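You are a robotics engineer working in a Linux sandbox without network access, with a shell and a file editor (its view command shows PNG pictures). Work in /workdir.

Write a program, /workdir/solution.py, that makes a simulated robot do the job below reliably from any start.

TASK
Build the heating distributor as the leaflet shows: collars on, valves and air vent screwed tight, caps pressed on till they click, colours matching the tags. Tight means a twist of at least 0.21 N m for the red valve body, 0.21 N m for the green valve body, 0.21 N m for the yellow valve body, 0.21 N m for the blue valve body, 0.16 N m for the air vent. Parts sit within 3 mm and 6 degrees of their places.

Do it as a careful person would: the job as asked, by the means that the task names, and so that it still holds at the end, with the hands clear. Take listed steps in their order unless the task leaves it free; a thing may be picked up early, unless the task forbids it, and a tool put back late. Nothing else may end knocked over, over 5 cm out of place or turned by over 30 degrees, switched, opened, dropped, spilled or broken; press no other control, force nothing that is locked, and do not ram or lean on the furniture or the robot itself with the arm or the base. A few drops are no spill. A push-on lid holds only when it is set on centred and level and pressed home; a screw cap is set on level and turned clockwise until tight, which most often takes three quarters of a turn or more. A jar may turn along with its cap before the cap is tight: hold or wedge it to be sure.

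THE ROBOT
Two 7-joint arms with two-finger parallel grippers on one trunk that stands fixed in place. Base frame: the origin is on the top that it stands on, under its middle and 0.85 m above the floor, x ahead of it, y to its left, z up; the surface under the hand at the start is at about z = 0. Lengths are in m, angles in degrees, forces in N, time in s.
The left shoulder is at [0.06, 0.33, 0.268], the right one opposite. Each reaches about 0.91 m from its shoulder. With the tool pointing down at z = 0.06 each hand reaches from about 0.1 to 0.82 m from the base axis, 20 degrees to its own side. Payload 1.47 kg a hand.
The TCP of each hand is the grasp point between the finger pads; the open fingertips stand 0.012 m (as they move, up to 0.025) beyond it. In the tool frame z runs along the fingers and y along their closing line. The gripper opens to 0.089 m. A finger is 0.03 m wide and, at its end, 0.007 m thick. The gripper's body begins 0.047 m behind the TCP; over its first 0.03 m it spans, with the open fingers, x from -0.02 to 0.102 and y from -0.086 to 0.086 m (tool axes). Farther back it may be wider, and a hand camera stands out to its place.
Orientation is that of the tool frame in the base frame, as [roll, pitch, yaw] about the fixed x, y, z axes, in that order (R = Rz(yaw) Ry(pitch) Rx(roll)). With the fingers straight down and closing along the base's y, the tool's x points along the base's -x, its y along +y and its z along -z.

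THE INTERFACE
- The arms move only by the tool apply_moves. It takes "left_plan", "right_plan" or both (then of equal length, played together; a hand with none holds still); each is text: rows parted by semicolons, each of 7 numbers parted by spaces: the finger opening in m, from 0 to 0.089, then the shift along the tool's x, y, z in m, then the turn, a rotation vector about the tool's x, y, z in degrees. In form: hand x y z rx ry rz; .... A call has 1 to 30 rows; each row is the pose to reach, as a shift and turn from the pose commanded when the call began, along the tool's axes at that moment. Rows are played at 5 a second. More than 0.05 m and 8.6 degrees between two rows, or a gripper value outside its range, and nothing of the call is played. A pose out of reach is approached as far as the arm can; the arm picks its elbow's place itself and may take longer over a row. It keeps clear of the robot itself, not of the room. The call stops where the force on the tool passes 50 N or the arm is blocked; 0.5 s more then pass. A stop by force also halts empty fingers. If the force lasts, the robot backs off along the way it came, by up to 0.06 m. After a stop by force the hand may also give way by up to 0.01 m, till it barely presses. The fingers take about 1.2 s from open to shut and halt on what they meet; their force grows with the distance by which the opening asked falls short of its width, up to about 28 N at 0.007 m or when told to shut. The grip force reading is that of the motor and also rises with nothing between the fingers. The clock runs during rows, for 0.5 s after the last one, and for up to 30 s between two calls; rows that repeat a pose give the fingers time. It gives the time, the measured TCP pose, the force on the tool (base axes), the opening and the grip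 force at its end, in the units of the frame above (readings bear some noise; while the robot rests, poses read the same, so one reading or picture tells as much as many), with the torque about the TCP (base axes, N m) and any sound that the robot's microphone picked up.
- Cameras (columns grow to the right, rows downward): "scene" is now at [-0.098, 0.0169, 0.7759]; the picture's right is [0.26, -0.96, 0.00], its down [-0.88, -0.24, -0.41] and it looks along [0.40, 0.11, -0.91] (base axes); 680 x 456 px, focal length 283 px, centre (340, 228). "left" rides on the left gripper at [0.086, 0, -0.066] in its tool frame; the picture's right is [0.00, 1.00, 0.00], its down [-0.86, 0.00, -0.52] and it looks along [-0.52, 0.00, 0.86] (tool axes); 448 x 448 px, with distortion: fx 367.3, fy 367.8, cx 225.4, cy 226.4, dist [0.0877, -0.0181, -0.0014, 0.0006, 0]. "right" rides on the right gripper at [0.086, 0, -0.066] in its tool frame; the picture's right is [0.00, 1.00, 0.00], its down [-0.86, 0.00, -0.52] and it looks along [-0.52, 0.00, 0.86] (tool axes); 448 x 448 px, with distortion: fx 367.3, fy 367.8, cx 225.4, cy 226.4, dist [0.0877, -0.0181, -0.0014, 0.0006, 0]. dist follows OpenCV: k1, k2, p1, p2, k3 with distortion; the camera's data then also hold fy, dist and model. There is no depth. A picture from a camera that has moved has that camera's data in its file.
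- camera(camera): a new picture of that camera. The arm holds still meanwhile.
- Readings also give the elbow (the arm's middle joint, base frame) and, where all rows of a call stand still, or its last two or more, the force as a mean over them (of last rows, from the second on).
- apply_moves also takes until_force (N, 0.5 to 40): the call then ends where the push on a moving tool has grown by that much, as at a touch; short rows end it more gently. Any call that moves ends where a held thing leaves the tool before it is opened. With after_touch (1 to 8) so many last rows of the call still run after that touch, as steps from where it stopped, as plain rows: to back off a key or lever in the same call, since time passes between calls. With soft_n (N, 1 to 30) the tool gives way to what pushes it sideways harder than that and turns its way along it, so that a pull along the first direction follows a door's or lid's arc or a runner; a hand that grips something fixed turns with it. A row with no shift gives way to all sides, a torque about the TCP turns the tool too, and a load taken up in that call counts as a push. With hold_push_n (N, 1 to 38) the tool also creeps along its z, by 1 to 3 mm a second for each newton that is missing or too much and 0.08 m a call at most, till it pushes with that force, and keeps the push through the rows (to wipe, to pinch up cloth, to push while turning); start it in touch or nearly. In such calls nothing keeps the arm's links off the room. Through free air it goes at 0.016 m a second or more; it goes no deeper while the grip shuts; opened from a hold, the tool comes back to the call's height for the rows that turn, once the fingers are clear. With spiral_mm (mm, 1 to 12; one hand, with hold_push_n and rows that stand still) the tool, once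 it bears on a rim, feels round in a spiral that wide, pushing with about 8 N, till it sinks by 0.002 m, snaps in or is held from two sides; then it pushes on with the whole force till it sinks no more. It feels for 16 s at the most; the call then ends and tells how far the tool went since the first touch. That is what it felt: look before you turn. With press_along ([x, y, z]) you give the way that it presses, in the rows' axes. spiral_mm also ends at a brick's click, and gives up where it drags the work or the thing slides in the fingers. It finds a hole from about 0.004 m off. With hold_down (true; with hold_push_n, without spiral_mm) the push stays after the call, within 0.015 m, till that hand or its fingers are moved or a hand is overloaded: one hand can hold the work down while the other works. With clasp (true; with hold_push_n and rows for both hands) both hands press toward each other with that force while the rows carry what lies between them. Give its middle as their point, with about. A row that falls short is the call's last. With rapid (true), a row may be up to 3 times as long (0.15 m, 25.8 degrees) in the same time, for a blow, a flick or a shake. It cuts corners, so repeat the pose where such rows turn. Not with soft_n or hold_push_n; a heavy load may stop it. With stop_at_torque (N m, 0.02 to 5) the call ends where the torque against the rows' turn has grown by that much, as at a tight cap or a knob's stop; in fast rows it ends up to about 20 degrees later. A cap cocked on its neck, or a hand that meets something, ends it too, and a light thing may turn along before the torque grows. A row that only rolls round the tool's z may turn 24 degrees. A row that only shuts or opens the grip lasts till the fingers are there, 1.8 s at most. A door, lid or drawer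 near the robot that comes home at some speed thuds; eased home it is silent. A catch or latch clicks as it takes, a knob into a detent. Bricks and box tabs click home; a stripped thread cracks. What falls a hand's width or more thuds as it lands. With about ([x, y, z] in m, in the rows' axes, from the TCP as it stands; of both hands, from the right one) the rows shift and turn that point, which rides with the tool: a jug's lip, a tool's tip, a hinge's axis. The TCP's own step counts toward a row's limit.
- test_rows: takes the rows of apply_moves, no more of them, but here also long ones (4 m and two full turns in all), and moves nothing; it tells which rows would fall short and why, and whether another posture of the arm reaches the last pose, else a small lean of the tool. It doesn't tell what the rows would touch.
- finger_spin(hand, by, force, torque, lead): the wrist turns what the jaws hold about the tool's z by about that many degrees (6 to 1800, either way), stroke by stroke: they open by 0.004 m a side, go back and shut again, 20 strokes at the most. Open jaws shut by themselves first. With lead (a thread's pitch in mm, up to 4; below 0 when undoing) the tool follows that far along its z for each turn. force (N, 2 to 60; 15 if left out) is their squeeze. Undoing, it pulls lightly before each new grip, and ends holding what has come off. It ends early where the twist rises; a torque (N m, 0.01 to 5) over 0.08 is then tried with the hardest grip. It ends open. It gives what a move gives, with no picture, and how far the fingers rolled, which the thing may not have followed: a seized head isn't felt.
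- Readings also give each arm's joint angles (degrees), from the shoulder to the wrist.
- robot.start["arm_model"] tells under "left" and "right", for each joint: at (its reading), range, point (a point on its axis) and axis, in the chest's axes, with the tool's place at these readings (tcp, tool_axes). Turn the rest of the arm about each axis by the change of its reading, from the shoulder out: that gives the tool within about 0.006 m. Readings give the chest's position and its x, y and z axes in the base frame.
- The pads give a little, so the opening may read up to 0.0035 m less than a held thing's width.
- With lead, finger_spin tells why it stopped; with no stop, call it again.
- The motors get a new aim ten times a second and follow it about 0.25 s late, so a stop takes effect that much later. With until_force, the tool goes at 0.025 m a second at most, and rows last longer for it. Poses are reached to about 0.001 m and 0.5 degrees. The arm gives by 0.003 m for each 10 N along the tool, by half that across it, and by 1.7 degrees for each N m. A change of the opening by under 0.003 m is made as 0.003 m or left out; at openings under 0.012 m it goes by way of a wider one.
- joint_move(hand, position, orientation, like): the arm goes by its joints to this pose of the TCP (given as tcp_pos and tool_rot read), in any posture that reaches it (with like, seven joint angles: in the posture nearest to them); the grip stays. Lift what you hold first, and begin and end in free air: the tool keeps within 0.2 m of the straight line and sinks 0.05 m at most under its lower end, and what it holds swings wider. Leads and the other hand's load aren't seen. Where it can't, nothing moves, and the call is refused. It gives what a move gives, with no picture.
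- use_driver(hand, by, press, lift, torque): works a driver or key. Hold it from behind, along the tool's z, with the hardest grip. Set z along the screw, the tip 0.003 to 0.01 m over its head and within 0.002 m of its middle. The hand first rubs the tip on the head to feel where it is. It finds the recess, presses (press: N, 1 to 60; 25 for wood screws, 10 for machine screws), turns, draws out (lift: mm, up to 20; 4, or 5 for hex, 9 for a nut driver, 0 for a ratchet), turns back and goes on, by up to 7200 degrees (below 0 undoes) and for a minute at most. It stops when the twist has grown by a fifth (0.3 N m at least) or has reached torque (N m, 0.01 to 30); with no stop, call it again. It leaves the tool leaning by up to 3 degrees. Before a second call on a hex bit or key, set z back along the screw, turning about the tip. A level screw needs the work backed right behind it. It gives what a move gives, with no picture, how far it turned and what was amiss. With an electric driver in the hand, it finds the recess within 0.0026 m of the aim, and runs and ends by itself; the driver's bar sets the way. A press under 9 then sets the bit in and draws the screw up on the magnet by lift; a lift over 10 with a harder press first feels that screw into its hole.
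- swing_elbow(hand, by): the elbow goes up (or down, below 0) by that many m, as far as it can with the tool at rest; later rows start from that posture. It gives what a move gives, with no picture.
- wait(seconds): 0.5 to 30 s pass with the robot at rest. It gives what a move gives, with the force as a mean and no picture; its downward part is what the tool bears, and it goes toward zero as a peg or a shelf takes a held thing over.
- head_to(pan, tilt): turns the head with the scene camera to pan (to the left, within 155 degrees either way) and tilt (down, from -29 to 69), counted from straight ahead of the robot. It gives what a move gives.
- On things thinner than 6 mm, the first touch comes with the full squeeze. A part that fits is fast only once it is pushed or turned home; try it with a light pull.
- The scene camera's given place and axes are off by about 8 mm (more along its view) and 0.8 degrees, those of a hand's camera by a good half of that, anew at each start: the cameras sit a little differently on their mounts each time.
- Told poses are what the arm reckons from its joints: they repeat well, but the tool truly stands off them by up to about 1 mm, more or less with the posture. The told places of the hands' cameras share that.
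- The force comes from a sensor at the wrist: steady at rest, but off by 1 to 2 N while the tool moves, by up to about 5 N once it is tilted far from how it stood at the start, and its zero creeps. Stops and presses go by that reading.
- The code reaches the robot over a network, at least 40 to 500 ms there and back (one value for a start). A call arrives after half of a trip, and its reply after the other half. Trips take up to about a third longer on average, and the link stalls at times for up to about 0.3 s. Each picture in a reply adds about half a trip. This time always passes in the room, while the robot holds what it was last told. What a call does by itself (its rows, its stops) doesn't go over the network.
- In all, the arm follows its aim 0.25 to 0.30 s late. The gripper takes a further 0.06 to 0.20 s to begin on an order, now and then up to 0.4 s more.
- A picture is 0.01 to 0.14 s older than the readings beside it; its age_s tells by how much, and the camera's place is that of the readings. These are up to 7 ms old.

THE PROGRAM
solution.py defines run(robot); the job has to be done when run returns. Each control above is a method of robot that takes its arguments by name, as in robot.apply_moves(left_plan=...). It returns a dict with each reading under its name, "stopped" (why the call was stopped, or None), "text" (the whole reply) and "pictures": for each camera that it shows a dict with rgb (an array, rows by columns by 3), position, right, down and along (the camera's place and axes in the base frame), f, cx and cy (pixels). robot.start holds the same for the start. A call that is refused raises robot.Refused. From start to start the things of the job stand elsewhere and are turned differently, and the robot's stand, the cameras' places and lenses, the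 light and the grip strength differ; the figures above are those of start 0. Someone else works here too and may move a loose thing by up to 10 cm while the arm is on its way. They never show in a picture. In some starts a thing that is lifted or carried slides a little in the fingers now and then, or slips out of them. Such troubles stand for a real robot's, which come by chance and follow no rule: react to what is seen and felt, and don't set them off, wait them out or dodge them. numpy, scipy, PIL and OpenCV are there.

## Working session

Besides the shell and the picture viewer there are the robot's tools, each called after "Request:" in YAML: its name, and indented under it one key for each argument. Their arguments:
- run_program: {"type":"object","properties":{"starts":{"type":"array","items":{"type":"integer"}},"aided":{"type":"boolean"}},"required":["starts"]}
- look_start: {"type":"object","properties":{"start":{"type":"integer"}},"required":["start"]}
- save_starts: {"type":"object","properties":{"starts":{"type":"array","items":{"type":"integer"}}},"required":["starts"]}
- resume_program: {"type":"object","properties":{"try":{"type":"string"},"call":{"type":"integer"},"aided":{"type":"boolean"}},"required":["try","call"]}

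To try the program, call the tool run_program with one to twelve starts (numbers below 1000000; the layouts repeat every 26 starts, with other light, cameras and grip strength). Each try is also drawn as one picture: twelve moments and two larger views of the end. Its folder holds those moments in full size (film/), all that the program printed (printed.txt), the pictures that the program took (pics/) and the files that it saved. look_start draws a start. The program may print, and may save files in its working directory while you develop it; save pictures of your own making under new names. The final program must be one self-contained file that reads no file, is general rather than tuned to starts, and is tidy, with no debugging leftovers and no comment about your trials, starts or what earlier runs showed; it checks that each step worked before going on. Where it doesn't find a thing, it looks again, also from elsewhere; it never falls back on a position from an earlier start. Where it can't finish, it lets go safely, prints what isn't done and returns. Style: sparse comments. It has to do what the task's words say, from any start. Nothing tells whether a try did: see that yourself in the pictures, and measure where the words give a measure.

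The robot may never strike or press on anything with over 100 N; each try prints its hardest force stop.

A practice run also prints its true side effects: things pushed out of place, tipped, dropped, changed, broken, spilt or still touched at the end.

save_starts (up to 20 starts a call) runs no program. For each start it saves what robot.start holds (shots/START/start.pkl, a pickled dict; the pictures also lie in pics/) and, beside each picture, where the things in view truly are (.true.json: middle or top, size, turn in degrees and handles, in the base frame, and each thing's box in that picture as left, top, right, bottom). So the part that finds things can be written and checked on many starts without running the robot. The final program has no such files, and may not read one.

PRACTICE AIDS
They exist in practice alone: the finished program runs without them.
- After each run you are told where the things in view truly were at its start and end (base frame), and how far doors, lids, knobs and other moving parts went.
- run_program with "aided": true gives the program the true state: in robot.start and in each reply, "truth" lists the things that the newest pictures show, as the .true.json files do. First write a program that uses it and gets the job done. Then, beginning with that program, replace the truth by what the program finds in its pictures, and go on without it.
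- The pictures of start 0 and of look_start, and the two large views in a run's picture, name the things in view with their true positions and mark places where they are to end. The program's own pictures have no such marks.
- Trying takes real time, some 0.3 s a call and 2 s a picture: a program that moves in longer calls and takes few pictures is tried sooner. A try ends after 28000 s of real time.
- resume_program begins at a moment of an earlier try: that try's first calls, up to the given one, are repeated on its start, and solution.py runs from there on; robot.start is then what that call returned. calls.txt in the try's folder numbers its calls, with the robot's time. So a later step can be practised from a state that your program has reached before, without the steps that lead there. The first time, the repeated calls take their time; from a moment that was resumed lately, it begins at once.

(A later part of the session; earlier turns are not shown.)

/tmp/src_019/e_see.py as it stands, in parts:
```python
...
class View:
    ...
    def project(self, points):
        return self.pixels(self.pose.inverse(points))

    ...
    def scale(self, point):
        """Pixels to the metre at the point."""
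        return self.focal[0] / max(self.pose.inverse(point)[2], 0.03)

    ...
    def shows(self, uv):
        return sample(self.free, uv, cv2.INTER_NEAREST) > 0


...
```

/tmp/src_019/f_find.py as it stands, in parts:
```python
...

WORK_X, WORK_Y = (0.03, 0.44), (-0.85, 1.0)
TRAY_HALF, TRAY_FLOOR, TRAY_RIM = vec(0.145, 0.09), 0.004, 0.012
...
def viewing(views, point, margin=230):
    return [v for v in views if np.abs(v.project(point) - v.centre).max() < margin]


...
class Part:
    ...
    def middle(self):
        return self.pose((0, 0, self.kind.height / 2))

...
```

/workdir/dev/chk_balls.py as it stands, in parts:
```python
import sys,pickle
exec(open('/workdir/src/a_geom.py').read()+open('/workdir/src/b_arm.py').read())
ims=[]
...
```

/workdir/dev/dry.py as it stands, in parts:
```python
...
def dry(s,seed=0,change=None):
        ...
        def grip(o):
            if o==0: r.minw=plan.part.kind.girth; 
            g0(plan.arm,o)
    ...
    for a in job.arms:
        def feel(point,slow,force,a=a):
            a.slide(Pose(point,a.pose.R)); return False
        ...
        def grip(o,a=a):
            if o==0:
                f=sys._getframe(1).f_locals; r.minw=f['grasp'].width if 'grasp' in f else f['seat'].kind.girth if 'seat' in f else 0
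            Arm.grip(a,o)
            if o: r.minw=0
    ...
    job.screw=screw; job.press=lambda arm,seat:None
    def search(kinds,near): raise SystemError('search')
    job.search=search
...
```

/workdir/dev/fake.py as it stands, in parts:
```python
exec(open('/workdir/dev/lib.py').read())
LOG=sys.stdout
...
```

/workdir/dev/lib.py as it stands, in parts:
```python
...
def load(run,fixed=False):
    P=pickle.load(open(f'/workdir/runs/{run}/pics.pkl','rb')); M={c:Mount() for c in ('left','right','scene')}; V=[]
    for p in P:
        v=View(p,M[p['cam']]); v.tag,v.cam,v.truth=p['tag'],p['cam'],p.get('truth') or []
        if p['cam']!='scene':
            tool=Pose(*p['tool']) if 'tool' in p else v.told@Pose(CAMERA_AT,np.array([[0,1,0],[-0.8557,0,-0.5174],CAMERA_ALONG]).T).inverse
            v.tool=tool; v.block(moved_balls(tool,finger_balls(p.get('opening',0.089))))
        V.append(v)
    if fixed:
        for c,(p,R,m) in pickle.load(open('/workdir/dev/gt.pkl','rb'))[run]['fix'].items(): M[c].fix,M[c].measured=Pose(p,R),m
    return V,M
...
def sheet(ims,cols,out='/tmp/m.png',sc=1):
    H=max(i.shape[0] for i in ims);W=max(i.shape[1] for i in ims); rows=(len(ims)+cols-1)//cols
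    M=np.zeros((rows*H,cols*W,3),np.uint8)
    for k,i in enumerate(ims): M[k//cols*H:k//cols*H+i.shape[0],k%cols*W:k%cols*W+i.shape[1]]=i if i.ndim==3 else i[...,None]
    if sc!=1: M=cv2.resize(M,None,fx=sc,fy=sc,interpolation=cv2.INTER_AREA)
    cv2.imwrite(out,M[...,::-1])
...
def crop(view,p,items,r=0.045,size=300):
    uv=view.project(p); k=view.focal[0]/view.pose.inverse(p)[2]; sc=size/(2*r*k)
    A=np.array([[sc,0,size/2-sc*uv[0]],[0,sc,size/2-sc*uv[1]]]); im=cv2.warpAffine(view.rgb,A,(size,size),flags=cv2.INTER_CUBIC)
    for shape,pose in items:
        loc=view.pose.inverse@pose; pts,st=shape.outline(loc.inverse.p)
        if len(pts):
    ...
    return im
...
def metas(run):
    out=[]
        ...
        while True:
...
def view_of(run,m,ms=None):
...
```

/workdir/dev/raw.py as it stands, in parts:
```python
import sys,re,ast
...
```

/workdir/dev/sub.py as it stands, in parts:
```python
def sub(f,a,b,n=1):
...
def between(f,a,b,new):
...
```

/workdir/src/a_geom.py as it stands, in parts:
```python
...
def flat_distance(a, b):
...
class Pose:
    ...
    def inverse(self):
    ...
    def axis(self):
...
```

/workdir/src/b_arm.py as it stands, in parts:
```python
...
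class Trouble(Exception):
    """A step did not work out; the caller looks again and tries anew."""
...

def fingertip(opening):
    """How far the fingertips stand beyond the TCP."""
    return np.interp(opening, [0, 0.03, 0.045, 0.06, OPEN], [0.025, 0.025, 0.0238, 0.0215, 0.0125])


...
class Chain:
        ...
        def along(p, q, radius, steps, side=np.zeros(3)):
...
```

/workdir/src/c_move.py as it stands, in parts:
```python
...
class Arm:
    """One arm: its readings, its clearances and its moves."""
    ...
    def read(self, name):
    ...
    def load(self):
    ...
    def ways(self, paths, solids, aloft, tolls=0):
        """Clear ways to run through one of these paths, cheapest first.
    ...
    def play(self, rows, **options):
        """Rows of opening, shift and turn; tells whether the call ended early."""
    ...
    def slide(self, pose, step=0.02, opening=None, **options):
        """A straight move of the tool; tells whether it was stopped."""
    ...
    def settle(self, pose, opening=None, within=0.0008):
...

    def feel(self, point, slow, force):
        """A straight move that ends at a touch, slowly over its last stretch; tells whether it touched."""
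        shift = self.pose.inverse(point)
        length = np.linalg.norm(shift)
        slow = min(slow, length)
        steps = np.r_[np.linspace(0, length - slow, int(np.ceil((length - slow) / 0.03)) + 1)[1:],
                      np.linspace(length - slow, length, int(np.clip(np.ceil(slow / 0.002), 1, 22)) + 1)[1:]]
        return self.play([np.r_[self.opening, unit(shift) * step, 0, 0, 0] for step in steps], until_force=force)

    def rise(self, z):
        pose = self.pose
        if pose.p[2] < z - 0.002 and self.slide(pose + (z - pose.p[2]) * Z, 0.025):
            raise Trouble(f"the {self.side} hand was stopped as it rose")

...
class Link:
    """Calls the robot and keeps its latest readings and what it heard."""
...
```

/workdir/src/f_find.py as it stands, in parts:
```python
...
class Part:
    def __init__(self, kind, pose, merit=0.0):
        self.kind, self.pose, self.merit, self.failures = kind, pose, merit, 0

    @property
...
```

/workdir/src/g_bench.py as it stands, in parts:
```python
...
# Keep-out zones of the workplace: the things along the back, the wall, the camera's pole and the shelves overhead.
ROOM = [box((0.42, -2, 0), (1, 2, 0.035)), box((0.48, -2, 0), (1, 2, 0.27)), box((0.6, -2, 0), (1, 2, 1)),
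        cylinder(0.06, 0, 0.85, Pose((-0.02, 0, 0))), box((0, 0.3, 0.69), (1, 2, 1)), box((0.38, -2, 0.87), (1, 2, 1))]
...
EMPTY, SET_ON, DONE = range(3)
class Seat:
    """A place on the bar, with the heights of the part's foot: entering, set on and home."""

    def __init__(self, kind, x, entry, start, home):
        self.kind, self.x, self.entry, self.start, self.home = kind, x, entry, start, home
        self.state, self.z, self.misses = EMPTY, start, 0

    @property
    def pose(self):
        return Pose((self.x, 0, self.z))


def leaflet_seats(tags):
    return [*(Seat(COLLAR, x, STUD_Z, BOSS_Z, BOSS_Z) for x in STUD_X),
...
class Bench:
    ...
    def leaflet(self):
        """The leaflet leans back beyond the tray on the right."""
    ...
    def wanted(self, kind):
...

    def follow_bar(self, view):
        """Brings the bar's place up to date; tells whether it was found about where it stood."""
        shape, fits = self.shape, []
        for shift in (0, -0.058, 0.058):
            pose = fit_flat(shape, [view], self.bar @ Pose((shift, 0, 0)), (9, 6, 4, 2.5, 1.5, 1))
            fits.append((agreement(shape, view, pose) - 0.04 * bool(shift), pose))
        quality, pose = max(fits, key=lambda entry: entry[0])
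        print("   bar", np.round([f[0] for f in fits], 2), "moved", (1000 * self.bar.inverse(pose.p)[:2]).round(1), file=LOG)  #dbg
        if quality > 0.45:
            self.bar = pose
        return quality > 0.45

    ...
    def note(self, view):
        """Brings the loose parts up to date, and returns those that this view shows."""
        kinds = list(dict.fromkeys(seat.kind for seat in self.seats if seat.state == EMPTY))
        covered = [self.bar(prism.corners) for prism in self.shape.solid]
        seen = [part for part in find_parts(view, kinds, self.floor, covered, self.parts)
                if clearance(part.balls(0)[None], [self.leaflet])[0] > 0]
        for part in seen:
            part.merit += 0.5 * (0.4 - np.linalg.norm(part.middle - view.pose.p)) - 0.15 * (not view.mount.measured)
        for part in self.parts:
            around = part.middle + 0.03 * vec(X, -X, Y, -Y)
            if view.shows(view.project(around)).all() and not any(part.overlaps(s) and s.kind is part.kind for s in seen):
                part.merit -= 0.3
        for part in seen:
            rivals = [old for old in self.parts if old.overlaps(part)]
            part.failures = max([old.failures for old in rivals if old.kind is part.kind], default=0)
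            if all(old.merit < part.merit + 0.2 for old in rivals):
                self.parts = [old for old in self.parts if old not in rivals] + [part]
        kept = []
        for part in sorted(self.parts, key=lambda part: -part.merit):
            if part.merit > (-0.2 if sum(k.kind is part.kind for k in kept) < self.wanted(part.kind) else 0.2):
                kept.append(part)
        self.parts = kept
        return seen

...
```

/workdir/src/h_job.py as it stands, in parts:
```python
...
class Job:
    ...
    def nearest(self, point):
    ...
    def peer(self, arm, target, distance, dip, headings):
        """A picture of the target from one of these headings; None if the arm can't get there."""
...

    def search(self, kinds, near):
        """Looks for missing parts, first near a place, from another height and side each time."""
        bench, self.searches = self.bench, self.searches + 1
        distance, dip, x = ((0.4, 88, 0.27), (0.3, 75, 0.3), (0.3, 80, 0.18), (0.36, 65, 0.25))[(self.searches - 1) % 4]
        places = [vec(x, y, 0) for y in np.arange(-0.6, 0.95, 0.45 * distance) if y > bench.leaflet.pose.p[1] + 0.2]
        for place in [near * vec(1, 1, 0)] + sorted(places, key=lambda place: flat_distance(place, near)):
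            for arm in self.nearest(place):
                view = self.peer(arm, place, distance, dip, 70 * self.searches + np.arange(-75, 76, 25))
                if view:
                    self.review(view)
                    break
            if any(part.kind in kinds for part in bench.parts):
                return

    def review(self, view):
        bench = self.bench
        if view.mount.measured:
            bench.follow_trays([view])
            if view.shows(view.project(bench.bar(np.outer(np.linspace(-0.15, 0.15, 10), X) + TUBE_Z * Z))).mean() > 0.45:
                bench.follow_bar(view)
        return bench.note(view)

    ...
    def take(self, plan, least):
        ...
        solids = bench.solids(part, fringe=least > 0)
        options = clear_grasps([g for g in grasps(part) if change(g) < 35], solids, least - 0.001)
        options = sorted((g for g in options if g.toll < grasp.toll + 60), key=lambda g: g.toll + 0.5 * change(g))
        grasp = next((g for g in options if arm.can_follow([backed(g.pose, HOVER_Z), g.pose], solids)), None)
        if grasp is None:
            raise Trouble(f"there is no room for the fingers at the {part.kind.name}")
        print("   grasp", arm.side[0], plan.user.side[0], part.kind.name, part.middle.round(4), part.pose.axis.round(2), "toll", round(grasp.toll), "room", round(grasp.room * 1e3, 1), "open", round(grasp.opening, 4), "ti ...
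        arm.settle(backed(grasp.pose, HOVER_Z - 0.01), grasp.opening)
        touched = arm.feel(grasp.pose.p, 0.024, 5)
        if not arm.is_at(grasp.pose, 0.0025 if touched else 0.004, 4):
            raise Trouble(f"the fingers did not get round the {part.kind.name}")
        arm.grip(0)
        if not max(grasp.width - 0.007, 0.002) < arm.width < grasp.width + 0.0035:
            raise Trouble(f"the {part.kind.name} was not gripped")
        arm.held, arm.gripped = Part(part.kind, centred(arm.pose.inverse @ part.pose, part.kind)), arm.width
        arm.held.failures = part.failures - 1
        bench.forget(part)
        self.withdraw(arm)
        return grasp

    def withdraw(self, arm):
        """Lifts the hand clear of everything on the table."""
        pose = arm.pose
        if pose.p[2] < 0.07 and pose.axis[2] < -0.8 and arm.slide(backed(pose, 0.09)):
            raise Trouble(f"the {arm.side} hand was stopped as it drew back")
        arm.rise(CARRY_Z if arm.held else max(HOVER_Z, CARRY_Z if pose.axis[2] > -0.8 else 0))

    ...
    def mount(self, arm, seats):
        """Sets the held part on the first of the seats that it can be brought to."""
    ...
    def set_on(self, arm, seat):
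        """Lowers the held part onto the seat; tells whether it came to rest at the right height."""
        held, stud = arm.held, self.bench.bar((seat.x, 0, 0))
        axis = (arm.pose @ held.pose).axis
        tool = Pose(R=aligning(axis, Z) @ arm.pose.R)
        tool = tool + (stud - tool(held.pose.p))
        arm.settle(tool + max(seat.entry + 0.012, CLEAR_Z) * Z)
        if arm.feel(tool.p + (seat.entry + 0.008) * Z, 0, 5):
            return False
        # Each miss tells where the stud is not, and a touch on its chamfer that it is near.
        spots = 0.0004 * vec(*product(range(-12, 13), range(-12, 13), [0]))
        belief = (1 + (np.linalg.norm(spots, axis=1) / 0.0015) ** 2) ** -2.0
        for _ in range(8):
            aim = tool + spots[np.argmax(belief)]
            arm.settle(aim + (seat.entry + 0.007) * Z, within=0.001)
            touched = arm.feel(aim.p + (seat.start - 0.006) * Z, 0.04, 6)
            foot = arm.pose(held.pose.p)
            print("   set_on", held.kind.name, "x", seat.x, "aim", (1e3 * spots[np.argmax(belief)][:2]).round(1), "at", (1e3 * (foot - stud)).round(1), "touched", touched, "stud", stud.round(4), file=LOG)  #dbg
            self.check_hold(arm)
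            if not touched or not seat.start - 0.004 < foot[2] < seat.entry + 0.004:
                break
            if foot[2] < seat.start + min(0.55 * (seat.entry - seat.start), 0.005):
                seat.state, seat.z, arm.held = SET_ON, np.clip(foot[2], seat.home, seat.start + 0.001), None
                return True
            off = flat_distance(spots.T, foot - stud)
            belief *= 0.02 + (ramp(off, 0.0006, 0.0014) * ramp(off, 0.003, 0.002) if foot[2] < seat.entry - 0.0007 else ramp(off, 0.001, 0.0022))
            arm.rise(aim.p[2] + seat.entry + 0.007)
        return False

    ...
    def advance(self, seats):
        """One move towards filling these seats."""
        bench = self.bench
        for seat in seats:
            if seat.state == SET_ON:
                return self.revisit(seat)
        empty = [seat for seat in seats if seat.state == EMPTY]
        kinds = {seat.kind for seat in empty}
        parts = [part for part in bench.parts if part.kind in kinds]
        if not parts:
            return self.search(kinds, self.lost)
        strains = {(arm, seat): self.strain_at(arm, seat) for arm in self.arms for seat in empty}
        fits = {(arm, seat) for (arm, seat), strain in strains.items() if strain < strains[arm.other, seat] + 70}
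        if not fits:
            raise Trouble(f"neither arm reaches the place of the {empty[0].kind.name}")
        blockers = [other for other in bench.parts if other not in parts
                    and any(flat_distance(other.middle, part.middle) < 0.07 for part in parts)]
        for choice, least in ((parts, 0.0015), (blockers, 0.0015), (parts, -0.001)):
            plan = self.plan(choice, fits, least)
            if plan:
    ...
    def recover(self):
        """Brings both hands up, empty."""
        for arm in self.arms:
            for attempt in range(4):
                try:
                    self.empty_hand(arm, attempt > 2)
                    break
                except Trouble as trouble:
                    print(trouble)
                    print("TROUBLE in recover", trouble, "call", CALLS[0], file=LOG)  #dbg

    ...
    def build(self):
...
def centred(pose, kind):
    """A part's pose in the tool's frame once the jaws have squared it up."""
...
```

```bash
cd /workdir; grep -n -E "^t |held|grasp|put|bar" runs/022_start54/log.txt | sed -n 9,32p | cut -c1-170; python3 dev/raw.py 022_start54 78 100 10| cut -c1-170
```

```text
18:   bar [0.82 0.68 0.57] moved [ 0.  -0.4]
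27:   held collar [(0.64, [0.6, -0.2, -0.2, -0.5, 0.0]), (0.64, [0.6, -0.2, -0.1, -1.8, 0.0])] 
28:   bar [0.82 0.66 0.57] moved [ 0.1 -0.1]
37:   held collar [(0.65, [0.6, -0.2, -0.2, -0.5, 0.0]), (0.65, [1.4, -0.3, -1.0, -0.7, 0.0])] 
38:   bar [0.81 0.65 0.57] moved [0.2 0.2]
45:   bar [0.79 0.52 0.55] moved [-0.   0.1]
47:t 250.3 call 143 [2, 2, 0, 0, 0, 0, 0, 0, 0, 0, 0, 0, 0]
49:   grasp l l collar [0.2226 0.3079 0.009 ] [0. 0. 1.] toll 130 room 7.0 open 0.021 tilt 40 False
50:   put 0 left at [0.27  0.158 0.009] tool z [-0.32 -0.56 -0.76] cost 27
51:t 290.1 call 157 [2, 2, 0, 0, 0, 0, 0, 0, 0, 0, 0, 0, 0]
53:   grasp l l collar [0.2707 0.1578 0.0089] [-0.  0.  1.] toll 0 room 7.0 open 0.045 tilt 0 False
54:   held collar [(0.64, [-0.5, -1.1, -0.0, 0.4, 0.0]), (0.64, [-0.3, -1.1, -0.2, 1.0, 0.0])] 
55:   bar [0.83 0.39 0.67] moved [-0.  -0.2]
57:   bar [0.8  0.44 0.65] moved [0.5 0.3]
59:t 323.8 call 174 [2, 2, 2, 0, 0, 0, 0, 0, 0, 0, 0, 0, 0]
61:   grasp l l collar [0.2055 0.0713 0.009 ] [0. 0. 1.] toll 130 room 7.0 open 0.021 tilt 40 False
62:   put 0 left at [0.295 0.158 0.009] tool z [ 0.22  0.6  -0.77] cost 11
63:t 363.2 call 187 [2, 2, 2, 0, 0, 0, 0, 0, 0, 0, 0, 0, 0]
65:   grasp l l collar [0.2953 0.1581 0.009 ] [0. 0. 1.] toll 0 room 7.0 open 0.045 tilt 0 False
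66:   held collar [(0.88, [0.2, 0.9, 0.2, 0.3, -0.0]), (0.89, [-0.6, 0.9, 1.1, -0.0, -0.0])] 
67:   bar [0.84 0.42 0.63] moved [-0.9  0.1]
69:   bar [0.83 0.47 0.52] moved [ 1. -0.]
71:t 398.8 call 205 [2, 2, 2, 2, 0, 0, 0, 0, 0, 0, 0, 0, 0]
73:   grasp l l red valve [0.3357 0.2219 0.0179] [-1.    0.02  0.  ] toll 110 room 7.0 open 0.0463 tilt 0 False
78 camer camera=left  | t158.1 p(297.0,-133.8,176.3) yaw-92.0 F[0.1,0.1,0.0] T[0.0,0.01,0.01] w30.0 J7 -30.0 
79 apply l 1r o0 d(1.4,1.7,13.3) r(0,0,-0.0)  | t159.5 p(295.5,-134.1,162.8) yaw-92.0 F[0.0,0.1,-0.2] T[-0.02,-0.01,0.0] w30.0 J7 -30.2 
80 apply l 1r o0 d(0.7,0.1,-0.1) r(0,-0,-0.0)  | t160.3 p(295.2,-135.1,162.5) yaw-92.0 F[0.2,0.4,-0.1] T[-0.05,0.03,0.02] w30.0 J7 -30.1 
81 apply l 3r o0 d(-0.3,-0.1,41.5) r(0,0,0.0) until_for=5  | t162.7 p(295.0,-135.6,120.7) yaw-92.0 F[0.1,0.0,0.0] T[0.01,0.02,0.01] w30.0 J7 -30.8 
82 apply l 18r o0 d(-0.5,-0.1,35.7) r(0,0,0.0) until_for=6  | t165.0 p(295.3,-135.1,110.6) yaw-92.0 F[-0.1,0.4,1.3] T[-0.02,0.01,0.01] w30.0 J7 -30.9 ["stopped 
83 apply l 1r o0 d(0.0,0.0,-9.4) r(0,0,0.0)  | t165.8 p(295.2,-135.0,119.6) yaw-92.0 F[0.2,0.2,-0.3] T[-0.03,0.03,0.01] w30.0 J7 -30.7 
84 apply l 1r o0 d(1.0,0.7,-0.4) r(-0,0,-0.0)  | t166.6 p(294.6,-136.0,120.8) yaw-92.0 F[-0.1,0.2,0.1] T[-0.02,-0.01,0.01] w30.0 J7 -30.9 
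85 apply l 18r o0 d(-0.4,0.2,35.8) r(0,0,0.0) until_for=6  | t168.8 p(294.8,-136.0,110.7) yaw-92.0 F[-0.4,0.3,0.8] T[-0.01,-0.02,0.01] w30.0 J7 -31.1 ["stopped 
86 apply l 1r o0 d(0.1,0.0,-9.3) r(0,0,0.0)  | t169.6 p(294.3,-136.2,119.7) yaw-92.0 F[0.1,0.2,-0.2] T[-0.03,0.01,0.01] w30.0 J7 -30.8 
87 apply l 1r o0 d(-0.7,-2.1,-0.3) r(0,-0,0.0)  | t170.4 p(296.7,-135.3,120.8) yaw-92.0 F[0.2,0.3,-0.2] T[-0.04,0.03,0.02] w30.0 J7 -31.1 
88 apply l 18r o0 d(-0.1,0.3,35.8) r(0,0,0.0) until_for=6  | t172.7 p(296.8,-136.1,110.7) yaw-92.0 F[0.1,0.4,0.6] T[0.01,0.04,0.01] w30.0 J7 -31.2 ["stopped 
89 apply l 1r o0 d(0.1,0.0,-9.3) r(0,0,0.0)  | t173.4 p(296.6,-135.6,120.1) yaw-92.0 F[0.1,0.3,0.2] T[-0.03,0.02,0.0] w30.0 J7 -31.0 
90 apply l 18r o0 d(-1.2,0.2,35.1) r(0,0,0.0) until_for=6  | t175.7 p(296.1,-135.7,110.7) yaw-92.0 F[-0.1,0.6,0.9] T[-0.03,0.0,0.01] w30.0 J7 -31.0 ["stopped 
91 apply l 1r o0 d(0.1,0.0,-9.3) r(0,0,0.0)  | t176.4 p(295.8,-135.1,120.2) yaw-92.0 F[-0.4,0.2,-0.1] T[-0.03,-0.07,0.0] w30.0 J7 -30.9 
92 apply l 18r o0 d(-1.1,-0.6,35.2) r(0,0,0.0) until_for=6  | t178.7 p(296.7,-135.3,110.6) yaw-92.0 F[0.2,0.3,0.6] T[0.0,0.03,0.01] w30.0 J7 -31.0 ["stopped 
93 apply l 1r o0 d(0.1,0.0,-9.4) r(0,0,0.0)  | t179.4 p(296.6,-135.1,120.0) yaw-92.0 F[0.4,0.1,-0.2] T[-0.01,0.06,0.01] w30.0 J7 -30.9 
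94 apply l 18r o0 d(-1.1,0.6,35.0) r(0,0,0.0) until_for=6  | t181.6 p(296.5,-134.9,110.6) yaw-92.0 F[0.4,0.1,0.5] T[0.0,0.06,0.0] w30.0 J7 -30.9 ["stopped 
95 apply l 1r o0 d(0.1,0.0,-9.4) r(0,0,0.0)  | t182.6 p(296.4,-135.0,120.7) yaw-92.0 F[0.1,0.1,0.2] T[0.0,0.0,0.0] w30.0 J7 -30.8 
96 apply l 1r o0 d(1.8,0.7,0.7) r(0,-0,0.0)  | t183.3 p(294.9,-137.0,119.6) yaw-92.0 F[0.2,0.2,0.0] T[-0.03,0.02,0.01] w30.0 J7 -30.5 
97 apply l 18r o0 d(-0.6,-0.7,34.6) r(0,0,0.0) until_for=6  | t185.5 p(296.0,-136.7,110.8) yaw-92.0 F[0.5,0.3,0.6] T[-0.04,0.05,0.01] w30.0 J7 -30.7 ["stopped 
98 apply l 1r o0 d(0.1,0.0,-9.2) r(0,0,0.0)  | t186.3 p(296.0,-136.7,119.7) yaw-92.1 F[0.4,0.2,-0.2] T[-0.03,0.05,0.01] w30.0 J7 -30.5 
99 apply l 1r o0 d(-1.5,1.6,-0.3) r(0,-0,-0.1)  | t187.1 p(294.3,-135.3,119.7) yaw-92.0 F[0.3,0.2,0.2] T[-0.03,0.04,0.02] w30.0 J7 -30.0 
100 apply l 18r o0 d(-0.2,-0.1,34.7) r(0,0,0.0) until_for=6  | t189.3 p(294.9,-135.3,110.6) yaw-92.0 F[0.1,0.1,0.9] T[-0.02,0.05,0.0] w30.0 J7 -30.1 ["stopped 
```

```bash
cd /workdir; export OMP_NUM_THREADS=1 OPENBLAS_NUM_THREADS=1; python3 - <<'E'
exec(open('/workdir/dev/sub.py').read())
between('c_move.py','    def feel(self','    def rise(self','''    def feel(self, point, slow, force, along=-Z):
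        """Lines up with the point and moves towards it, slowly over the last stretch; tells whether it touched."""
        pose = self.pose
        length = max((point - pose.p) @ along, 0.002)
        slow = min(slow, length)
        left = np.r_[np.linspace(length, slow, int(np.ceil((length - slow) / 0.03)) + 1)[1:],
                     np.linspace(slow, 0, int(np.clip(np.ceil(slow / 0.002), 1, 22)) + 1)[1:]]
        shifts = pose.inverse(point - np.outer(left, along))
        return self.play([np.r_[self.opening, shift, 0, 0, 0] for shift in shifts], until_force=force)

''')
sub('h_job.py','''        touched = arm.feel(grasp.pose.p, 0.024, 5)
''','''        idle = arm.weight
        touched = arm.feel(grasp.pose.p, 0.024, 5, grasp.pose.axis)
''')
sub('h_job.py','''        arm.held, arm.gripped = Part(part.kind, centred(arm.pose.inverse @ part.pose, part.kind)), arm.width
''','''        self.try_lift(arm, part, idle)
        arm.held, arm.gripped = Part(part.kind, centred(at_grip.inverse @ part.pose, part.kind)), width
''')
sub('h_job.py','''        if not max(grasp.width - 0.007, 0.002) < arm.width < grasp.width + 0.0035:
''','''        at_grip, width = arm.pose, arm.width
        if not max(grasp.width - 0.008, 0.002) < width < grasp.width + 0.0035:
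''')
sub('h_job.py','''    def withdraw(self, arm):
''','''    def try_lift(self, arm, part, idle):
        """Lifts the gripped part a little, and sets it back if it brings something heavy along."""
        low = arm.pose
        if arm.slide(low + -0.012 * low.axis, 0.006):
            raise Trouble(f"the {part.kind.name} did not come up")
        print("   lift", round(arm.weight - idle, 1), file=LOG)  #dbg
        if arm.weight - idle > 2.3:
            self.link.call("wait", seconds=0.5)
            if arm.weight - idle > 2.3:
                arm.slide(low, 0.004)
                part.snags += 1
                if part.snags > 1:
                    raise Impasse(f"a {part.kind.name} is jammed on something and can't be lifted by itself")
                raise Trouble(f"the {part.kind.name} is caught on something")

    def withdraw(self, arm):
''')
sub('c_move.py','''    @property
    def twist(self):''','''    @property
    def weight(self):
        return -self.read("contact_force")[2]

    @property
    def twist(self):''')
sub('b_arm.py','''def fingertip(''','''class Impasse(Exception):
    """The job can't be finished."""


def fingertip(''')
sub('f_find.py','''        self.kind, self.pose, self.merit, self.failures = kind, pose, merit, 0
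''','''        self.kind, self.pose, self.merit = kind, pose, merit
        self.failures = self.snags = 0
''')
sub('g_bench.py','''            part.failures = max([old.failures for old in rivals if old.kind is part.kind], default=0)
''','''            for old in rivals:
                if old.kind is part.kind:
                    part.failures, part.snags = old.failures, old.snags
''')
sub('h_job.py','''        except Trouble as trouble:
            print(trouble)
    undone''','''        except (Trouble, Impasse) as trouble:
            print(trouble)
    undone''')
sub('h_job.py','''            arm.settle(aim + (seat.entry + 0.007) * Z, within=0.001)
''','''            arm.settle(aim + (seat.entry + 0.007) * Z, within=0.0015)
''')
sub('/workdir/dev/dry.py','def feel(point,slow,force,a=a):','def feel(point,slow,force,along=None,a=a):')
E
cat > dev/mkresume.py <<'E'
"""mkresume.py RUN CALL [extra files]: dev build that carries on from that call with the state logged there"""
import sys,pickle,base64,subprocess,glob,os
run,call=sys.argv[1],int(sys.argv[2]); M=[]
with open(f'/workdir/runs/{run}/meta.pkl','rb') as f:
    while True:
        try: M.append(pickle.load(f))
        except Exception: break
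before=[m for m in M if m['call']<=call]; after=[m for m in M if m['call']>call]
m=dict(before[-1]); m['seats']=after[0]['seats'] if after else m['seats']; m.pop('truth')
m['mounts']={x['cam']:(x['fix'],x['measured']) for x in M if x['call']<=max(call,60)}
m['model']=pickle.load(open(f"/workdir/shots/{int(run.split('start')[1])%26}/start.pkl",'rb'))['arm_model']
open('/tmp/xr.py','w').write(f'''
import base64
_M=pickle.loads(base64.b64decode({base64.b64encode(pickle.dumps(m))!r}))
_li=Link.__init__
def _li2(self,robot):
    robot.start.setdefault("arm_model",_M["model"]); _li(self,robot)
Link.__init__=_li2
def _stock(job):
    m,b=_M,job.bench; K={{k.name:k for k in (COLLAR,VENT,*VALVES.values(),*CAPS.values())}}
    for a in job.arms:
        fix,a.mount.measured=m["mounts"][a.side]; a.mount.fix=Pose(*fix); a.opening=a.width
    b.bar=Pose(*m["bar"]); b.trays=[Pose(*t) for t in m["trays"]]; b.tags=[n.split()[0] for n,*_ in m["seats"][4:8]]; b.seats=leaflet_seats(b.tags)
    for s,(n,x,z,st) in zip(b.seats,m["seats"]): s.z,s.state=z,st
    b.parts=[Part(K[n],Pose(*p),me) for n,p,me in m["parts"]]; job.lost=b.bar.p; job.busy={{a for a in job.arms if a.side==m["cam"]}}
Job.take_stock=_stock
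''')
subprocess.run(['python3','/workdir/build.py','dev','/tmp/xr.py',*sys.argv[3:]])
E
cat > /tmp/a.py <<'E'
import sys; A=sys.argv[1:]; sys.argv=sys.argv[:1]
exec(open('/workdir/dev/dry.py').read().split("if __name__")[0])
P=[]; s0=Arm.swing
def swing(self,pose,posture):
    if self.held:
        n=int(np.abs((posture-self.q)*Arm.WEIGHTS).max()/2)+2
        P.extend(self.chain.pose(q).p for q in np.linspace(self.q,posture,n))
    s0(self,pose,posture)
Arm.swing=swing
for s in A: dry(int(s))
P=np.array(P); print(len(P),'x',np.percentile(P[:,0],[0,5,50,80,95,100]).round(3),'z',np.percentile(P[:,2],[0,5,50,80,95,100]).round(3))
E
(python3 /tmp/a.py 1 2 3 > /tmp/d0.txt &) ; python3 /tmp/a.py 4 17 20 | cut -c1-120; sleep 4; cut -c1-120 /tmp/d0.txt; grep -n "^t " runs/022_start26/log.txt | cut -c1-80 | tail -22
```

```text
4 ok ['left', 'right'] cpu 24 moves 310 puts 7 arcs [(310, 310), (320, 320), (320, 320), (310, 320), (310, 310)] [] 
17 ok ['left', 'right'] cpu 24 moves 325 puts 8 arcs [(310, 310), (310, 310), (320, 320), (310, 310), (320, 320)] [] 
20 ok ['left', 'right'] cpu 30 moves 364 puts 8 arcs [(310, 310), (310, 310), (320, 320), (320, 310), (220, 220)] [] 
1685 x [0.136 0.185 0.303 0.333 0.379 0.499] z [0.176 0.19  0.204 0.23  0.294 0.386]
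1 ok ['left', 'right'] cpu 21 moves 288 puts 5 arcs [(320, 320), (310, 310), (310, 310), (320, 320), (320, 310)] [] 
2 ok ['left', 'right'] cpu 34 moves 363 puts 9 arcs [(320, 310), (320, 320), (320, 320), (320, 310), (310, 310)] [] 
3 ok ['left', 'right'] cpu 23 moves 304 puts 6 arcs [(310, 320), (320, 320), (320, 320), (320, 320), (150, 150)] [] 
1740 x [0.125 0.221 0.309 0.345 0.381 0.494] z [0.176 0.189 0.205 0.243 0.311 0.501]
25:t 167.8 call 78 [2, 2, 0, 0, 0, 0, 0, 0, 0, 0, 0, 0, 0]
29:t 208.6 call 89 [2, 2, 0, 0, 0, 0, 0, 0, 0, 0, 0, 0, 0]
37:t 241.9 call 107 [2, 2, 2, 0, 0, 0, 0, 0, 0, 0, 0, 0, 0]
41:t 287.1 call 120 [2, 2, 2, 0, 0, 0, 0, 0, 0, 0, 0, 0, 0]
50:t 320.3 call 137 [2, 2, 2, 2, 0, 0, 0, 0, 0, 0, 0, 0, 0]
54:t 362.4 call 151 [2, 2, 2, 2, 0, 0, 0, 0, 0, 0, 0, 0, 0]
71:t 458.5 call 208 [2, 2, 2, 2, 0, 0, 2, 0, 0, 0, 0, 0, 0]
75:t 498.0 call 223 [2, 2, 2, 2, 0, 0, 2, 0, 0, 0, 0, 0, 0]
89:t 584.9 call 268 [2, 2, 2, 2, 0, 2, 2, 0, 0, 0, 0, 0, 0]
93:t 629.5 call 285 [2, 2, 2, 2, 0, 2, 2, 0, 0, 0, 0, 0, 0]
107:t 717.5 call 332 [2, 2, 2, 2, 0, 2, 2, 2, 0, 0, 0, 0, 0]
111:t 753.9 call 346 [2, 2, 2, 2, 0, 2, 2, 2, 0, 0, 0, 0, 0]
115:t 773.4 call 355 [2, 2, 2, 2, 0, 2, 2, 2, 0, 0, 0, 0, 0]
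116:t 777.0 call 357 [2, 2, 2, 2, 0, 2, 2, 2, 0, 0, 0, 0, 0]
120:t 819.5 call 371 [2, 2, 2, 2, 0, 2, 2, 2, 0, 0, 0, 0, 0]
134:t 901.1 call 418 [2, 2, 2, 2, 2, 2, 2, 2, 0, 0, 0, 0, 0]
138:t 941.6 call 434 [2, 2, 2, 2, 2, 2, 2, 2, 0, 0, 0, 0, 0]
142:t 980.0 call 449 [2, 2, 2, 2, 2, 2, 2, 2, 0, 0, 0, 0, 0]
158:t 1082.8 call 518 [2, 2, 2, 2, 2, 2, 2, 2, 2, 0, 0, 0, 0]
168:t 1132.4 call 545 [2, 2, 2, 2, 2, 2, 2, 2, 2, 0, 2, 0, 0]
178:t 1174.5 call 568 [2, 2, 2, 2, 2, 2, 2, 2, 2, 2, 2, 0, 0]
188:t 1217.2 call 592 [2, 2, 2, 2, 2, 2, 2, 2, 2, 2, 2, 2, 0]
```

```bash
cd /workdir; export OMP_NUM_THREADS=1 OPENBLAS_NUM_THREADS=1; python3 - <<'E'
exec(open('/workdir/dev/sub.py').read())
between('h_job.py','    def search(self','    def review(self','''    def search(self, kinds):
        """Looks for missing parts, first where one was lost, from another height and side each time."""
        bench, self.searches = self.bench, self.searches + 1
        distance, dip, x = ((0.4, 88, 0.27), (0.3, 75, 0.3), (0.3, 80, 0.14), (0.36, 65, 0.25))[(self.searches - 1) % 4]
        near, missing = self.lost * vec(1, 1, 0), sum(map(bench.missing, kinds))
        places = [vec(x, y, 0) for y in np.arange(-0.6, 0.95, 0.45 * distance) if y > bench.leaflet.pose.p[1] + 0.2]
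        for place in [near] + sorted(places, key=lambda place: flat_distance(place, near)):
            for arm in self.nearest(place):
                view = self.peer(arm, place, distance, dip, 70 * self.searches + np.arange(-75, 76, 25))
                if view:
                    print("   search", place.round(2), [(p.kind.name, p.middle.round(3).tolist(), p.pose.axis.round(1).tolist(), round(p.merit, 2)) for p in self.review(view) if p.kind in kinds], "call", CALLS[0], file=LOG); break  #dbg
                    self.review(view)
                    break
            if sum(map(bench.missing, kinds)) < missing:
                self.searches = 0
                return

''')
sub('g_bench.py','''    def follow_bar(self''','''    def missing(self, kind):
        return max(self.wanted(kind) - sum(part.kind is kind and part.merit > 0.05 for part in self.parts), 0)

    def follow_bar(self''')
sub('h_job.py','''        if not parts:
            return self.search(kinds, self.lost)
''','''        if not parts or any(map(bench.missing, kinds)) and not self.searches:
            if self.searches >= 8:
                raise Impasse(f"a {next(filter(bench.missing, kinds)).name} can't be found")
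            return self.search(kinds)
''')
sub('g_bench.py','''ROOM = [box((0.42, -2, 0), (1, 2, 0.035)),''','''ROOM = [box((0.45, -2, 0), (1, 2, 0.035)),''')
sub('f_find.py','WORK_X, WORK_Y = (0.03, 0.44)','WORK_X, WORK_Y = (0.0, 0.44)')
sub('/workdir/dev/dry.py','def search(kinds,near)','def search(kinds)')
E
cat > /tmp/xd.py <<'E'
_n=[0]
def STOP_AT_TROUBLE(t):
    _n[0]+=1
    return _n[0]>=DROP['troubles']
DROP=dict(times=2,troubles=16,seed=1,until=None); _cnt={}; _rng=[None]
_travel=Arm.travel
def _travel2(self,ways,solids):
    _rng[0]=_rng[0] or np.random.default_rng(DROP['seed'])
    if self.held and ways and sys._getframe(1).f_code.co_name=='mount':
        key=sum(s.state==DONE for s in JOB[0].bench.seats)
        if DROP['until'] and key>=DROP['until']: raise Impasse('test over')
        if _cnt.get(key,0)<DROP['times']:
            route=self.route(ways[0].posture,solids,40)
            if route:
                _cnt[key]=_cnt.get(key,0)+1
                q=self.q+_rng[0].uniform(0.15,0.95)*(route[0]-self.q); self.swing(self.chain.pose(q),q)
                d=_rng[0].normal(size=2)*0.008; p=self.pose(self.held.middle); w=self.width
                self.play([(0,*d,0,0,0,0),(w+0.004,*(2*d),0,0,0,0),(w+0.004,*(3*d),0,0,0,0),(w+0.004,*(4*d),0,0,0,0),(w+0.004,*(5*d),0,0,0,0)]); self.grip(0)
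                print('DROP',self.held.kind.name,p.round(3),'call',CALLS[0],file=LOG)
                raise Trouble('dropped')
    return _travel(self,ways,solids)
Arm.travel=_travel2
E
python3 dev/mkresume.py 022_start26 518 /tmp/xd.py
```

```text
1987 lines
```

Request:
resume_program:
  try: "022_start26"
  call: 518
  aided: true

```text
start 26: the program ran to its end; ended at 1928 s after 464 calls; force stops 0; side effects: none; picture: runs/027_start26/film.png
truly, at the start (base frame, m): distributor bar middle [0.233, 0.108, 0.044], turned -160.0 degrees; seal collar middle [0.289, 0.531, 0.009], turned -1.0 degrees; seal collar middle [0.202, 0.518, 0.009], turned -36.0 degrees; seal collar middle [0.257, 0.365, 0.009], turned 5.0 degrees; red valve body middle [0.28, 0.473, 0.018], turned -5.0 degrees; red valve cap middle [0.34, -0.233, 0.017], turned 133.0 degrees; green valve body middle [0.292, 0.592, 0.018], turned 85.0 degrees; green valve cap middle [0.243, -0.149, 0.017], turned -142.0 degrees; yellow valve body middle [0.311, 0.389, 0.028], turned -91.0 degrees; yellow valve cap middle [0.351, -0.113, 0.017], turned 166.0 degrees; blue valve cap middle [0.343, -0.331, 0.017], turned 173.0 degrees; air vent middle [0.305, -0.175, 0.019], turned 176.0 degrees; canister lever middle [0.429, 0.037, 0.062], turned to 0.0 degrees (shut 0.0, open 45.0); camping stove knob middle [0.435, -0.02, 0.05], turned to 0.0 degrees (shut 0.0, open 150.0); canister cover middle [0.598, -0.02, 0.083], turned to -0.0 degrees (shut 0.0, open 88.0); noodle pot middle [0.58, 0.165, 0.151], turned -90.0 degrees
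truly, at the end (base frame, m): distributor bar middle [0.233, 0.107, 0.044], turned -160.0 degrees; seal collar middle [0.323, 0.14, 0.071], turned -81.0 degrees; seal collar middle [0.269, 0.121, 0.071], turned 49.0 degrees; seal collar middle [0.213, 0.101, 0.071], turned -4.0 degrees; red valve body middle [0.322, 0.14, 0.099], turned 105.0 degrees; red valve cap middle [0.322, 0.14, 0.123], turned 159.0 degrees; green valve body middle [0.268, 0.12, 0.099], turned -147.0 degrees; green valve cap middle [0.297, -0.008, 0.013], turned -167.0 degrees; yellow valve body middle [0.213, 0.1, 0.099], turned -131.0 degrees; yellow valve cap middle [0.276, -0.038, 0.013], turned 114.0 degrees; blue valve body middle [0.159, 0.08, 0.099], turned 76.0 degrees; blue valve cap middle [0.328, -0.006, 0.015], turned 0.0 degrees; air vent middle [0.11, 0.063, 0.094], turned -163.0 degrees; leaflet middle [0.281, -0.586, 0.133], turned -93.0 degrees; rice cooker cancel button middle [0.49, 0.551, 0.075], slid to -0.0 (shut 0.0, open 0.003); rice cooker cook button middle [0.49, 0.479, 0.075], slid to -0.0 (shut 0.0, open 0.003)
truly, parts that move: canister lever turns from 0 (shut) to 45 (open) degrees: 0 at the start, 0 to 0 on the way, 0 at the end; camping stove knob turns from 0 (shut) to 150 (open) degrees: 0 at the start, 0 to 0 on the way, 0 at the end; canister cover turns from 0 (shut) to 88 (open) degrees: -0 at the start, -0 to -0 on the way, -0 at the end; rice cooker cancel button slides from 0 (shut) to 3 (open) mm: -0 at the start, -0 to -0 on the way, -0 at the end; rice cooker cook button slides from 0 (shut) to 3 (open) mm: -0 at the start, -0 to -0 on the way, -0 at the end; lid lock handle turns from 0 (shut) to 90 (open) degrees: 0 at the start, 0 to 0 on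 the way, 0 at the end; kitchen scale tare button slides from 0 (shut) to 2 (open) mm: -0 at the start, -0 to -0 on the way, -0 at the end; rice cooker lid turns from 0 (shut) to 92 (open) degrees: -0 at the start, -0 to -0 on the way, -0 at the end
dropped; trying again
dropped; trying again
dropped; trying again
the yellow cap is not where it was; trying again
the yellow cap is not where it was; trying again
the blue cap is not where it was; trying again
dropped; trying again
the blue cap is not where it was; trying again
the blue cap is not where it was; trying again
the fingers did not get round the blue cap; trying again
the fingers did not get round the blue cap; trying again
the fingers did not get round the blue cap; trying again
the fingers did not get round the blue cap; trying again
the fingers did not get round the blue cap; trying again
the fingers did not get round the blue cap; trying again
the fingers did not get round the blue cap; trying again
Not done: green cap, yellow cap, blue cap
```

```bash
cd /workdir; grep -v "   bar\|lift" runs/027_start26/log.txt | grep -v "search.*\[\] call" | cut -c1-190 | sed -n 1,75p
```

```text
t 1083.0 call 0 [2, 2, 2, 2, 2, 2, 2, 2, 2, 0, 0, 0, 0]
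   hover green cap [(0.53, [-0.6, -0.2, 0.0])]
   grasp l l green cap [ 0.2433 -0.1493  0.0165] [0. 0. 1.] toll 0 room 7.0 open 0.0437 tilt 0 False
   HEARD ['heard: thud'] call 15
DROP green cap [0.284 0.01  0.187] call 16
TROUBLE dropped call 16
t 1115.4 call 16 [2, 2, 2, 2, 2, 2, 2, 2, 2, 0, 0, 0, 0]
   search [0.31 0.03 0.  ] [('yellow cap', [0.351, -0.113, 0.017], [0.0, 0.0, 1.0], 0.33), ('red cap', [0.44, 0.038, 0.015], [-0.0, -1.0, -0.0], 0.34), ('red cap', [0.339, -0.229, 0.019], [1
   search [ 0.27 -0.06  0.  ] [('yellow cap', [0.354, -0.112, 0.017], [0.0, 0.0, 1.0], 0.2)] call 21
   search [0.27 0.12 0.  ] [('yellow cap', [0.351, -0.112, 0.017], [0.0, 0.0, 1.0], 0.3)] call 24
   search [ 0.27 -0.24  0.  ] [('blue cap', [0.347, -0.331, 0.017], [0.0, 0.0, 1.0], 0.38), ('yellow cap', [0.353, -0.111, 0.017], [0.0, 0.0, 1.0], 0.21), ('red cap', [0.343, -0.232, 0.017],
t 1150.7 call 36 [2, 2, 2, 2, 2, 2, 2, 2, 2, 0, 0, 0, 0]
   hover yellow cap [(0.48, [-1.2, -2.0, 0.0])]
   grasp l l yellow cap [ 0.352  -0.1128  0.0165] [0. 0. 1.] toll 0 room 7.0 open 0.0437 tilt 0 False
   HEARD ['heard: thud'] call 53
DROP yellow cap [0.225 0.084 0.172] call 54
TROUBLE dropped call 54
t 1187.2 call 54 [2, 2, 2, 2, 2, 2, 2, 2, 2, 0, 0, 0, 0]
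   hover red cap [(0.41, [0.1, -0.2, 0.0])]
   grasp l l red cap [ 0.3407 -0.2333  0.0165] [0. 0. 1.] toll 0 room 7.0 open 0.0437 tilt 0 False
   held red cap [(0.79, [2.1, -0.9, 0.4, -0.4, -0.0]), (0.8, [1.8, -0.9, 0.8, -1.1, -0.0])] 
   set_on red cap x -0.095 aim [0. 0.] at [  0.5  -0.3 110.3] touched True stud [0.3229 0.1399 0.    ]
   HEARD ['heard: snap'] call 77
   press 'heard: snap' tips 0.1346 F [ 0.4 -0.2  1. ]
   inspect red cap edge 0.7 paint 0.0 dz 0.1
t 1234.5 call 79 [2, 2, 2, 2, 2, 2, 2, 2, 2, 2, 0, 0, 0]
   hover blue cap [(0.49, [-0.1, -0.4, 0.0])]
   grasp l l blue cap [ 0.3444 -0.332   0.0165] [0. 0. 1.] toll 63 room 2.7 open 0.0367 tilt 24 False
   HEARD ['heard: thud'] call 90
DROP blue cap [ 0.333 -0.313  0.168] call 91
TROUBLE dropped call 91
t 1258.3 call 91 [2, 2, 2, 2, 2, 2, 2, 2, 2, 2, 0, 0, 0]
   search [ 0.33 -0.28  0.  ] [('blue cap', [0.355, -0.245, 0.019], [-0.1, 1.0, 0.0], 0.05)] call 102
t 1278.8 call 102 [2, 2, 2, 2, 2, 2, 2, 2, 2, 2, 0, 0, 0]
   search [ 0.33 -0.28  0.  ] [('blue cap', [0.354, -0.245, 0.019], [-0.1, 1.0, -0.0], 0.0)] call 104
   search [ 0.27 -0.24  0.  ] [('yellow cap', [0.178, -0.015, 0.015], [0.1, 1.0, 0.0], -0.08), ('blue cap', [0.355, -0.245, 0.019], [-0.1, 1.0, -0.0], -0.18)] call 106
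   search [ 0.27 -0.06  0.  ] [('yellow cap', [0.18, -0.014, 0.015], [-0.2, -1.0, -0.0], 0.34), ('blue cap', [0.356, -0.243, 0.019], [-0.1, 1.0, -0.0], -0.27)] call 108
t 1304.2 call 120 [2, 2, 2, 2, 2, 2, 2, 2, 2, 2, 0, 0, 0]
   hover yellow cap [(0.3, [2.7, -0.6, 0.0])]
   grasp l l yellow cap [ 0.1822 -0.0147  0.0151] [0.16 0.99 0.  ] toll 132 room 7.0 open 0.0437 tilt 0 False
   put 0 left at [ 0.295 -0.001  0.015] tool z [ 0. -0. -1.] cost 19
t 1343.9 call 135 [2, 2, 2, 2, 2, 2, 2, 2, 2, 2, 0, 0, 0]
   hover yellow cap []
TROUBLE the yellow cap is not where it was call 137
t 1348.9 call 137 [2, 2, 2, 2, 2, 2, 2, 2, 2, 2, 0, 0, 0]
   hover yellow cap []
TROUBLE the yellow cap is not where it was call 138
t 1348.9 call 138 [2, 2, 2, 2, 2, 2, 2, 2, 2, 2, 0, 0, 0]
   search [ 0.3  -0.19  0.  ] [('blue cap', [0.356, -0.242, 0.019], [-0.1, 1.0, 0.0], 0.11)] call 152
t 1374.2 call 152 [2, 2, 2, 2, 2, 2, 2, 2, 2, 2, 0, 0, 0]
   search [ 0.27 -0.06  0.  ] [('blue cap', [0.356, -0.243, 0.019], [-0.1, 1.0, 0.0], -0.26)] call 156
   search [ 0.27 -0.24  0.  ] [('blue cap', [0.357, -0.242, 0.019], [-0.1, 1.0, 0.0], -0.14)] call 163
t 1408.9 call 173 [2, 2, 2, 2, 2, 2, 2, 2, 2, 2, 0, 0, 0]
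   hover blue cap [(0.23, [0.6, -1.9, 0.0])]
   grasp l l blue cap [ 0.357  -0.2437  0.0192] [-0.08  1.    0.  ] toll 72 room 1.6 open 0.0437 tilt 35 True
   put 90 left at [0.345 0.024 0.012] tool z [ 0.22  0.79 -0.57] cost 31
t 1485.5 call 199 [2, 2, 2, 2, 2, 2, 2, 2, 2, 2, 0, 0, 0]
   hover blue cap []
TROUBLE the blue cap is not where it was call 202
t 1489.1 call 202 [2, 2, 2, 2, 2, 2, 2, 2, 2, 2, 0, 0, 0]
   hover blue cap [(0.43, [0.2, 0.2, 0.0])]
   grasp l l blue cap [0.3374 0.0354 0.0125] [0. 0. 1.] toll 0 room 7.0 open 0.0437 tilt 0 False
   HEARD ['heard: thud'] call 212
DROP blue cap [0.3   0.036 0.175] call 213
TROUBLE dropped call 213
t 1510.1 call 213 [2, 2, 2, 2, 2, 2, 2, 2, 2, 2, 0, 0, 0]
   search [ 0.3  -0.06  0.  ] [('blue cap', [0.324, -0.004, 0.015], [-1.0, -0.1, 0.0], -0.11)] call 220
t 1558.9 call 245 [2, 2, 2, 2, 2, 2, 2, 2, 2, 2, 0, 0, 0]
   hover blue cap []
TROUBLE the blue cap is not where it was call 252
t 1572.0 call 252 [2, 2, 2, 2, 2, 2, 2, 2, 2, 2, 0, 0, 0]
   search [ 0.32 -0.    0.  ] [('blue cap', [0.324, -0.008, 0.015], [0.0, 1.0, 0.0], 0.27)] call 257
t 1582.4 call 257 [2, 2, 2, 2, 2, 2, 2, 2, 2, 2, 0, 0, 0]
   search [ 0.32 -0.    0.  ] [('blue cap', [0.324, -0.007, 0.015], [-0.0, 1.0, -0.0], 0.26)] call 259
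   search [ 0.27 -0.06  0.  ] [('blue cap', [0.325, -0.005, 0.015], [-0.0, 1.0, -0.0], 0.06)] call 261
```

```bash
cd /workdir; cat > /tmp/a.py <<'E'
exec(open('/workdir/dev/lib.py').read())
run='027_start26'; M=metas(run); C=[]
print(len(M),len(glob.glob(f'/workdir/runs/{run}/pics/*.png')),sorted(os.listdir(f'/workdir/runs/{run}/pics'))[:8])
for m in M:
    v=view_of(run,m)
    for t in m['truth'] or []:
        if 'valve cap' in t['name'] and t['centre'][2]<0.03 and viewing([v],vec(*t['centre']),190) and v.shows(v.project(vec(*t['centre']))[None])[0]:
            C.append((t['name'],tuple(np.round(t['centre'],2)),-v.scale(vec(*t['centre'])),m['call'],m['n'],t))
seen={}
for c in sorted(C,key=lambda c:c[:3]):
    if c[5]['centre'][2]!=0.017 and abs(c[5]['centre'][2]-0.0167)>0.0005: seen.setdefault(c[:2],[]).append(c)
ims=[]
for k,cs in seen.items():
    print(k[0],cs[0][5]['centre'],cs[0][5].get('yaw'),[c[3] for c in cs[:4]])
    for c in cs[:3]:
        im=crop(view_of(run,M[c[4]]),vec(*c[5]['centre']),[],0.035,200); cv2.putText(im,str(c[3]),(2,14),0,0.5,(255,255,255)); ims.append(im)
sheet(ims,6); print(C[0][5])
E
python3 /tmp/a.py
```

```text
108 109 ['1002_left.json', '1002_left.png', '1009_left.json', '1009_left.png', '1016_left.json', '1016_left.png', '1023_left.json', '1023_left.png']
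blue valve cap [0.328, -0.006, 0.015] 0.0 [452, 440, 457, 445]
blue valve cap [0.356, -0.243, 0.019] -174.0 [186, 152, 102, 108]
green valve cap [0.297, -0.008, 0.013] -167.0 [445, 452, 440, 457]
green valve cap [0.308, 0.007, 0.013] -174.0 [138, 137, 124, 148]
yellow valve cap [0.181, -0.015, 0.015] 172.0 [124, 112, 108]
yellow valve cap [0.276, -0.038, 0.013] 114.0 [452, 445, 440, 457]
yellow valve cap [0.287, -0.018, 0.013] 113.0 [138, 137, 148, 143]
{'name': 'green valve cap', 'centre': [0.243, -0.149, 0.017], 'size': [0.03, 0.03, 0.025], 'yaw': -142.0, 'tilt': 0, 'foot_top_z': [0.004, 0.029]}
```

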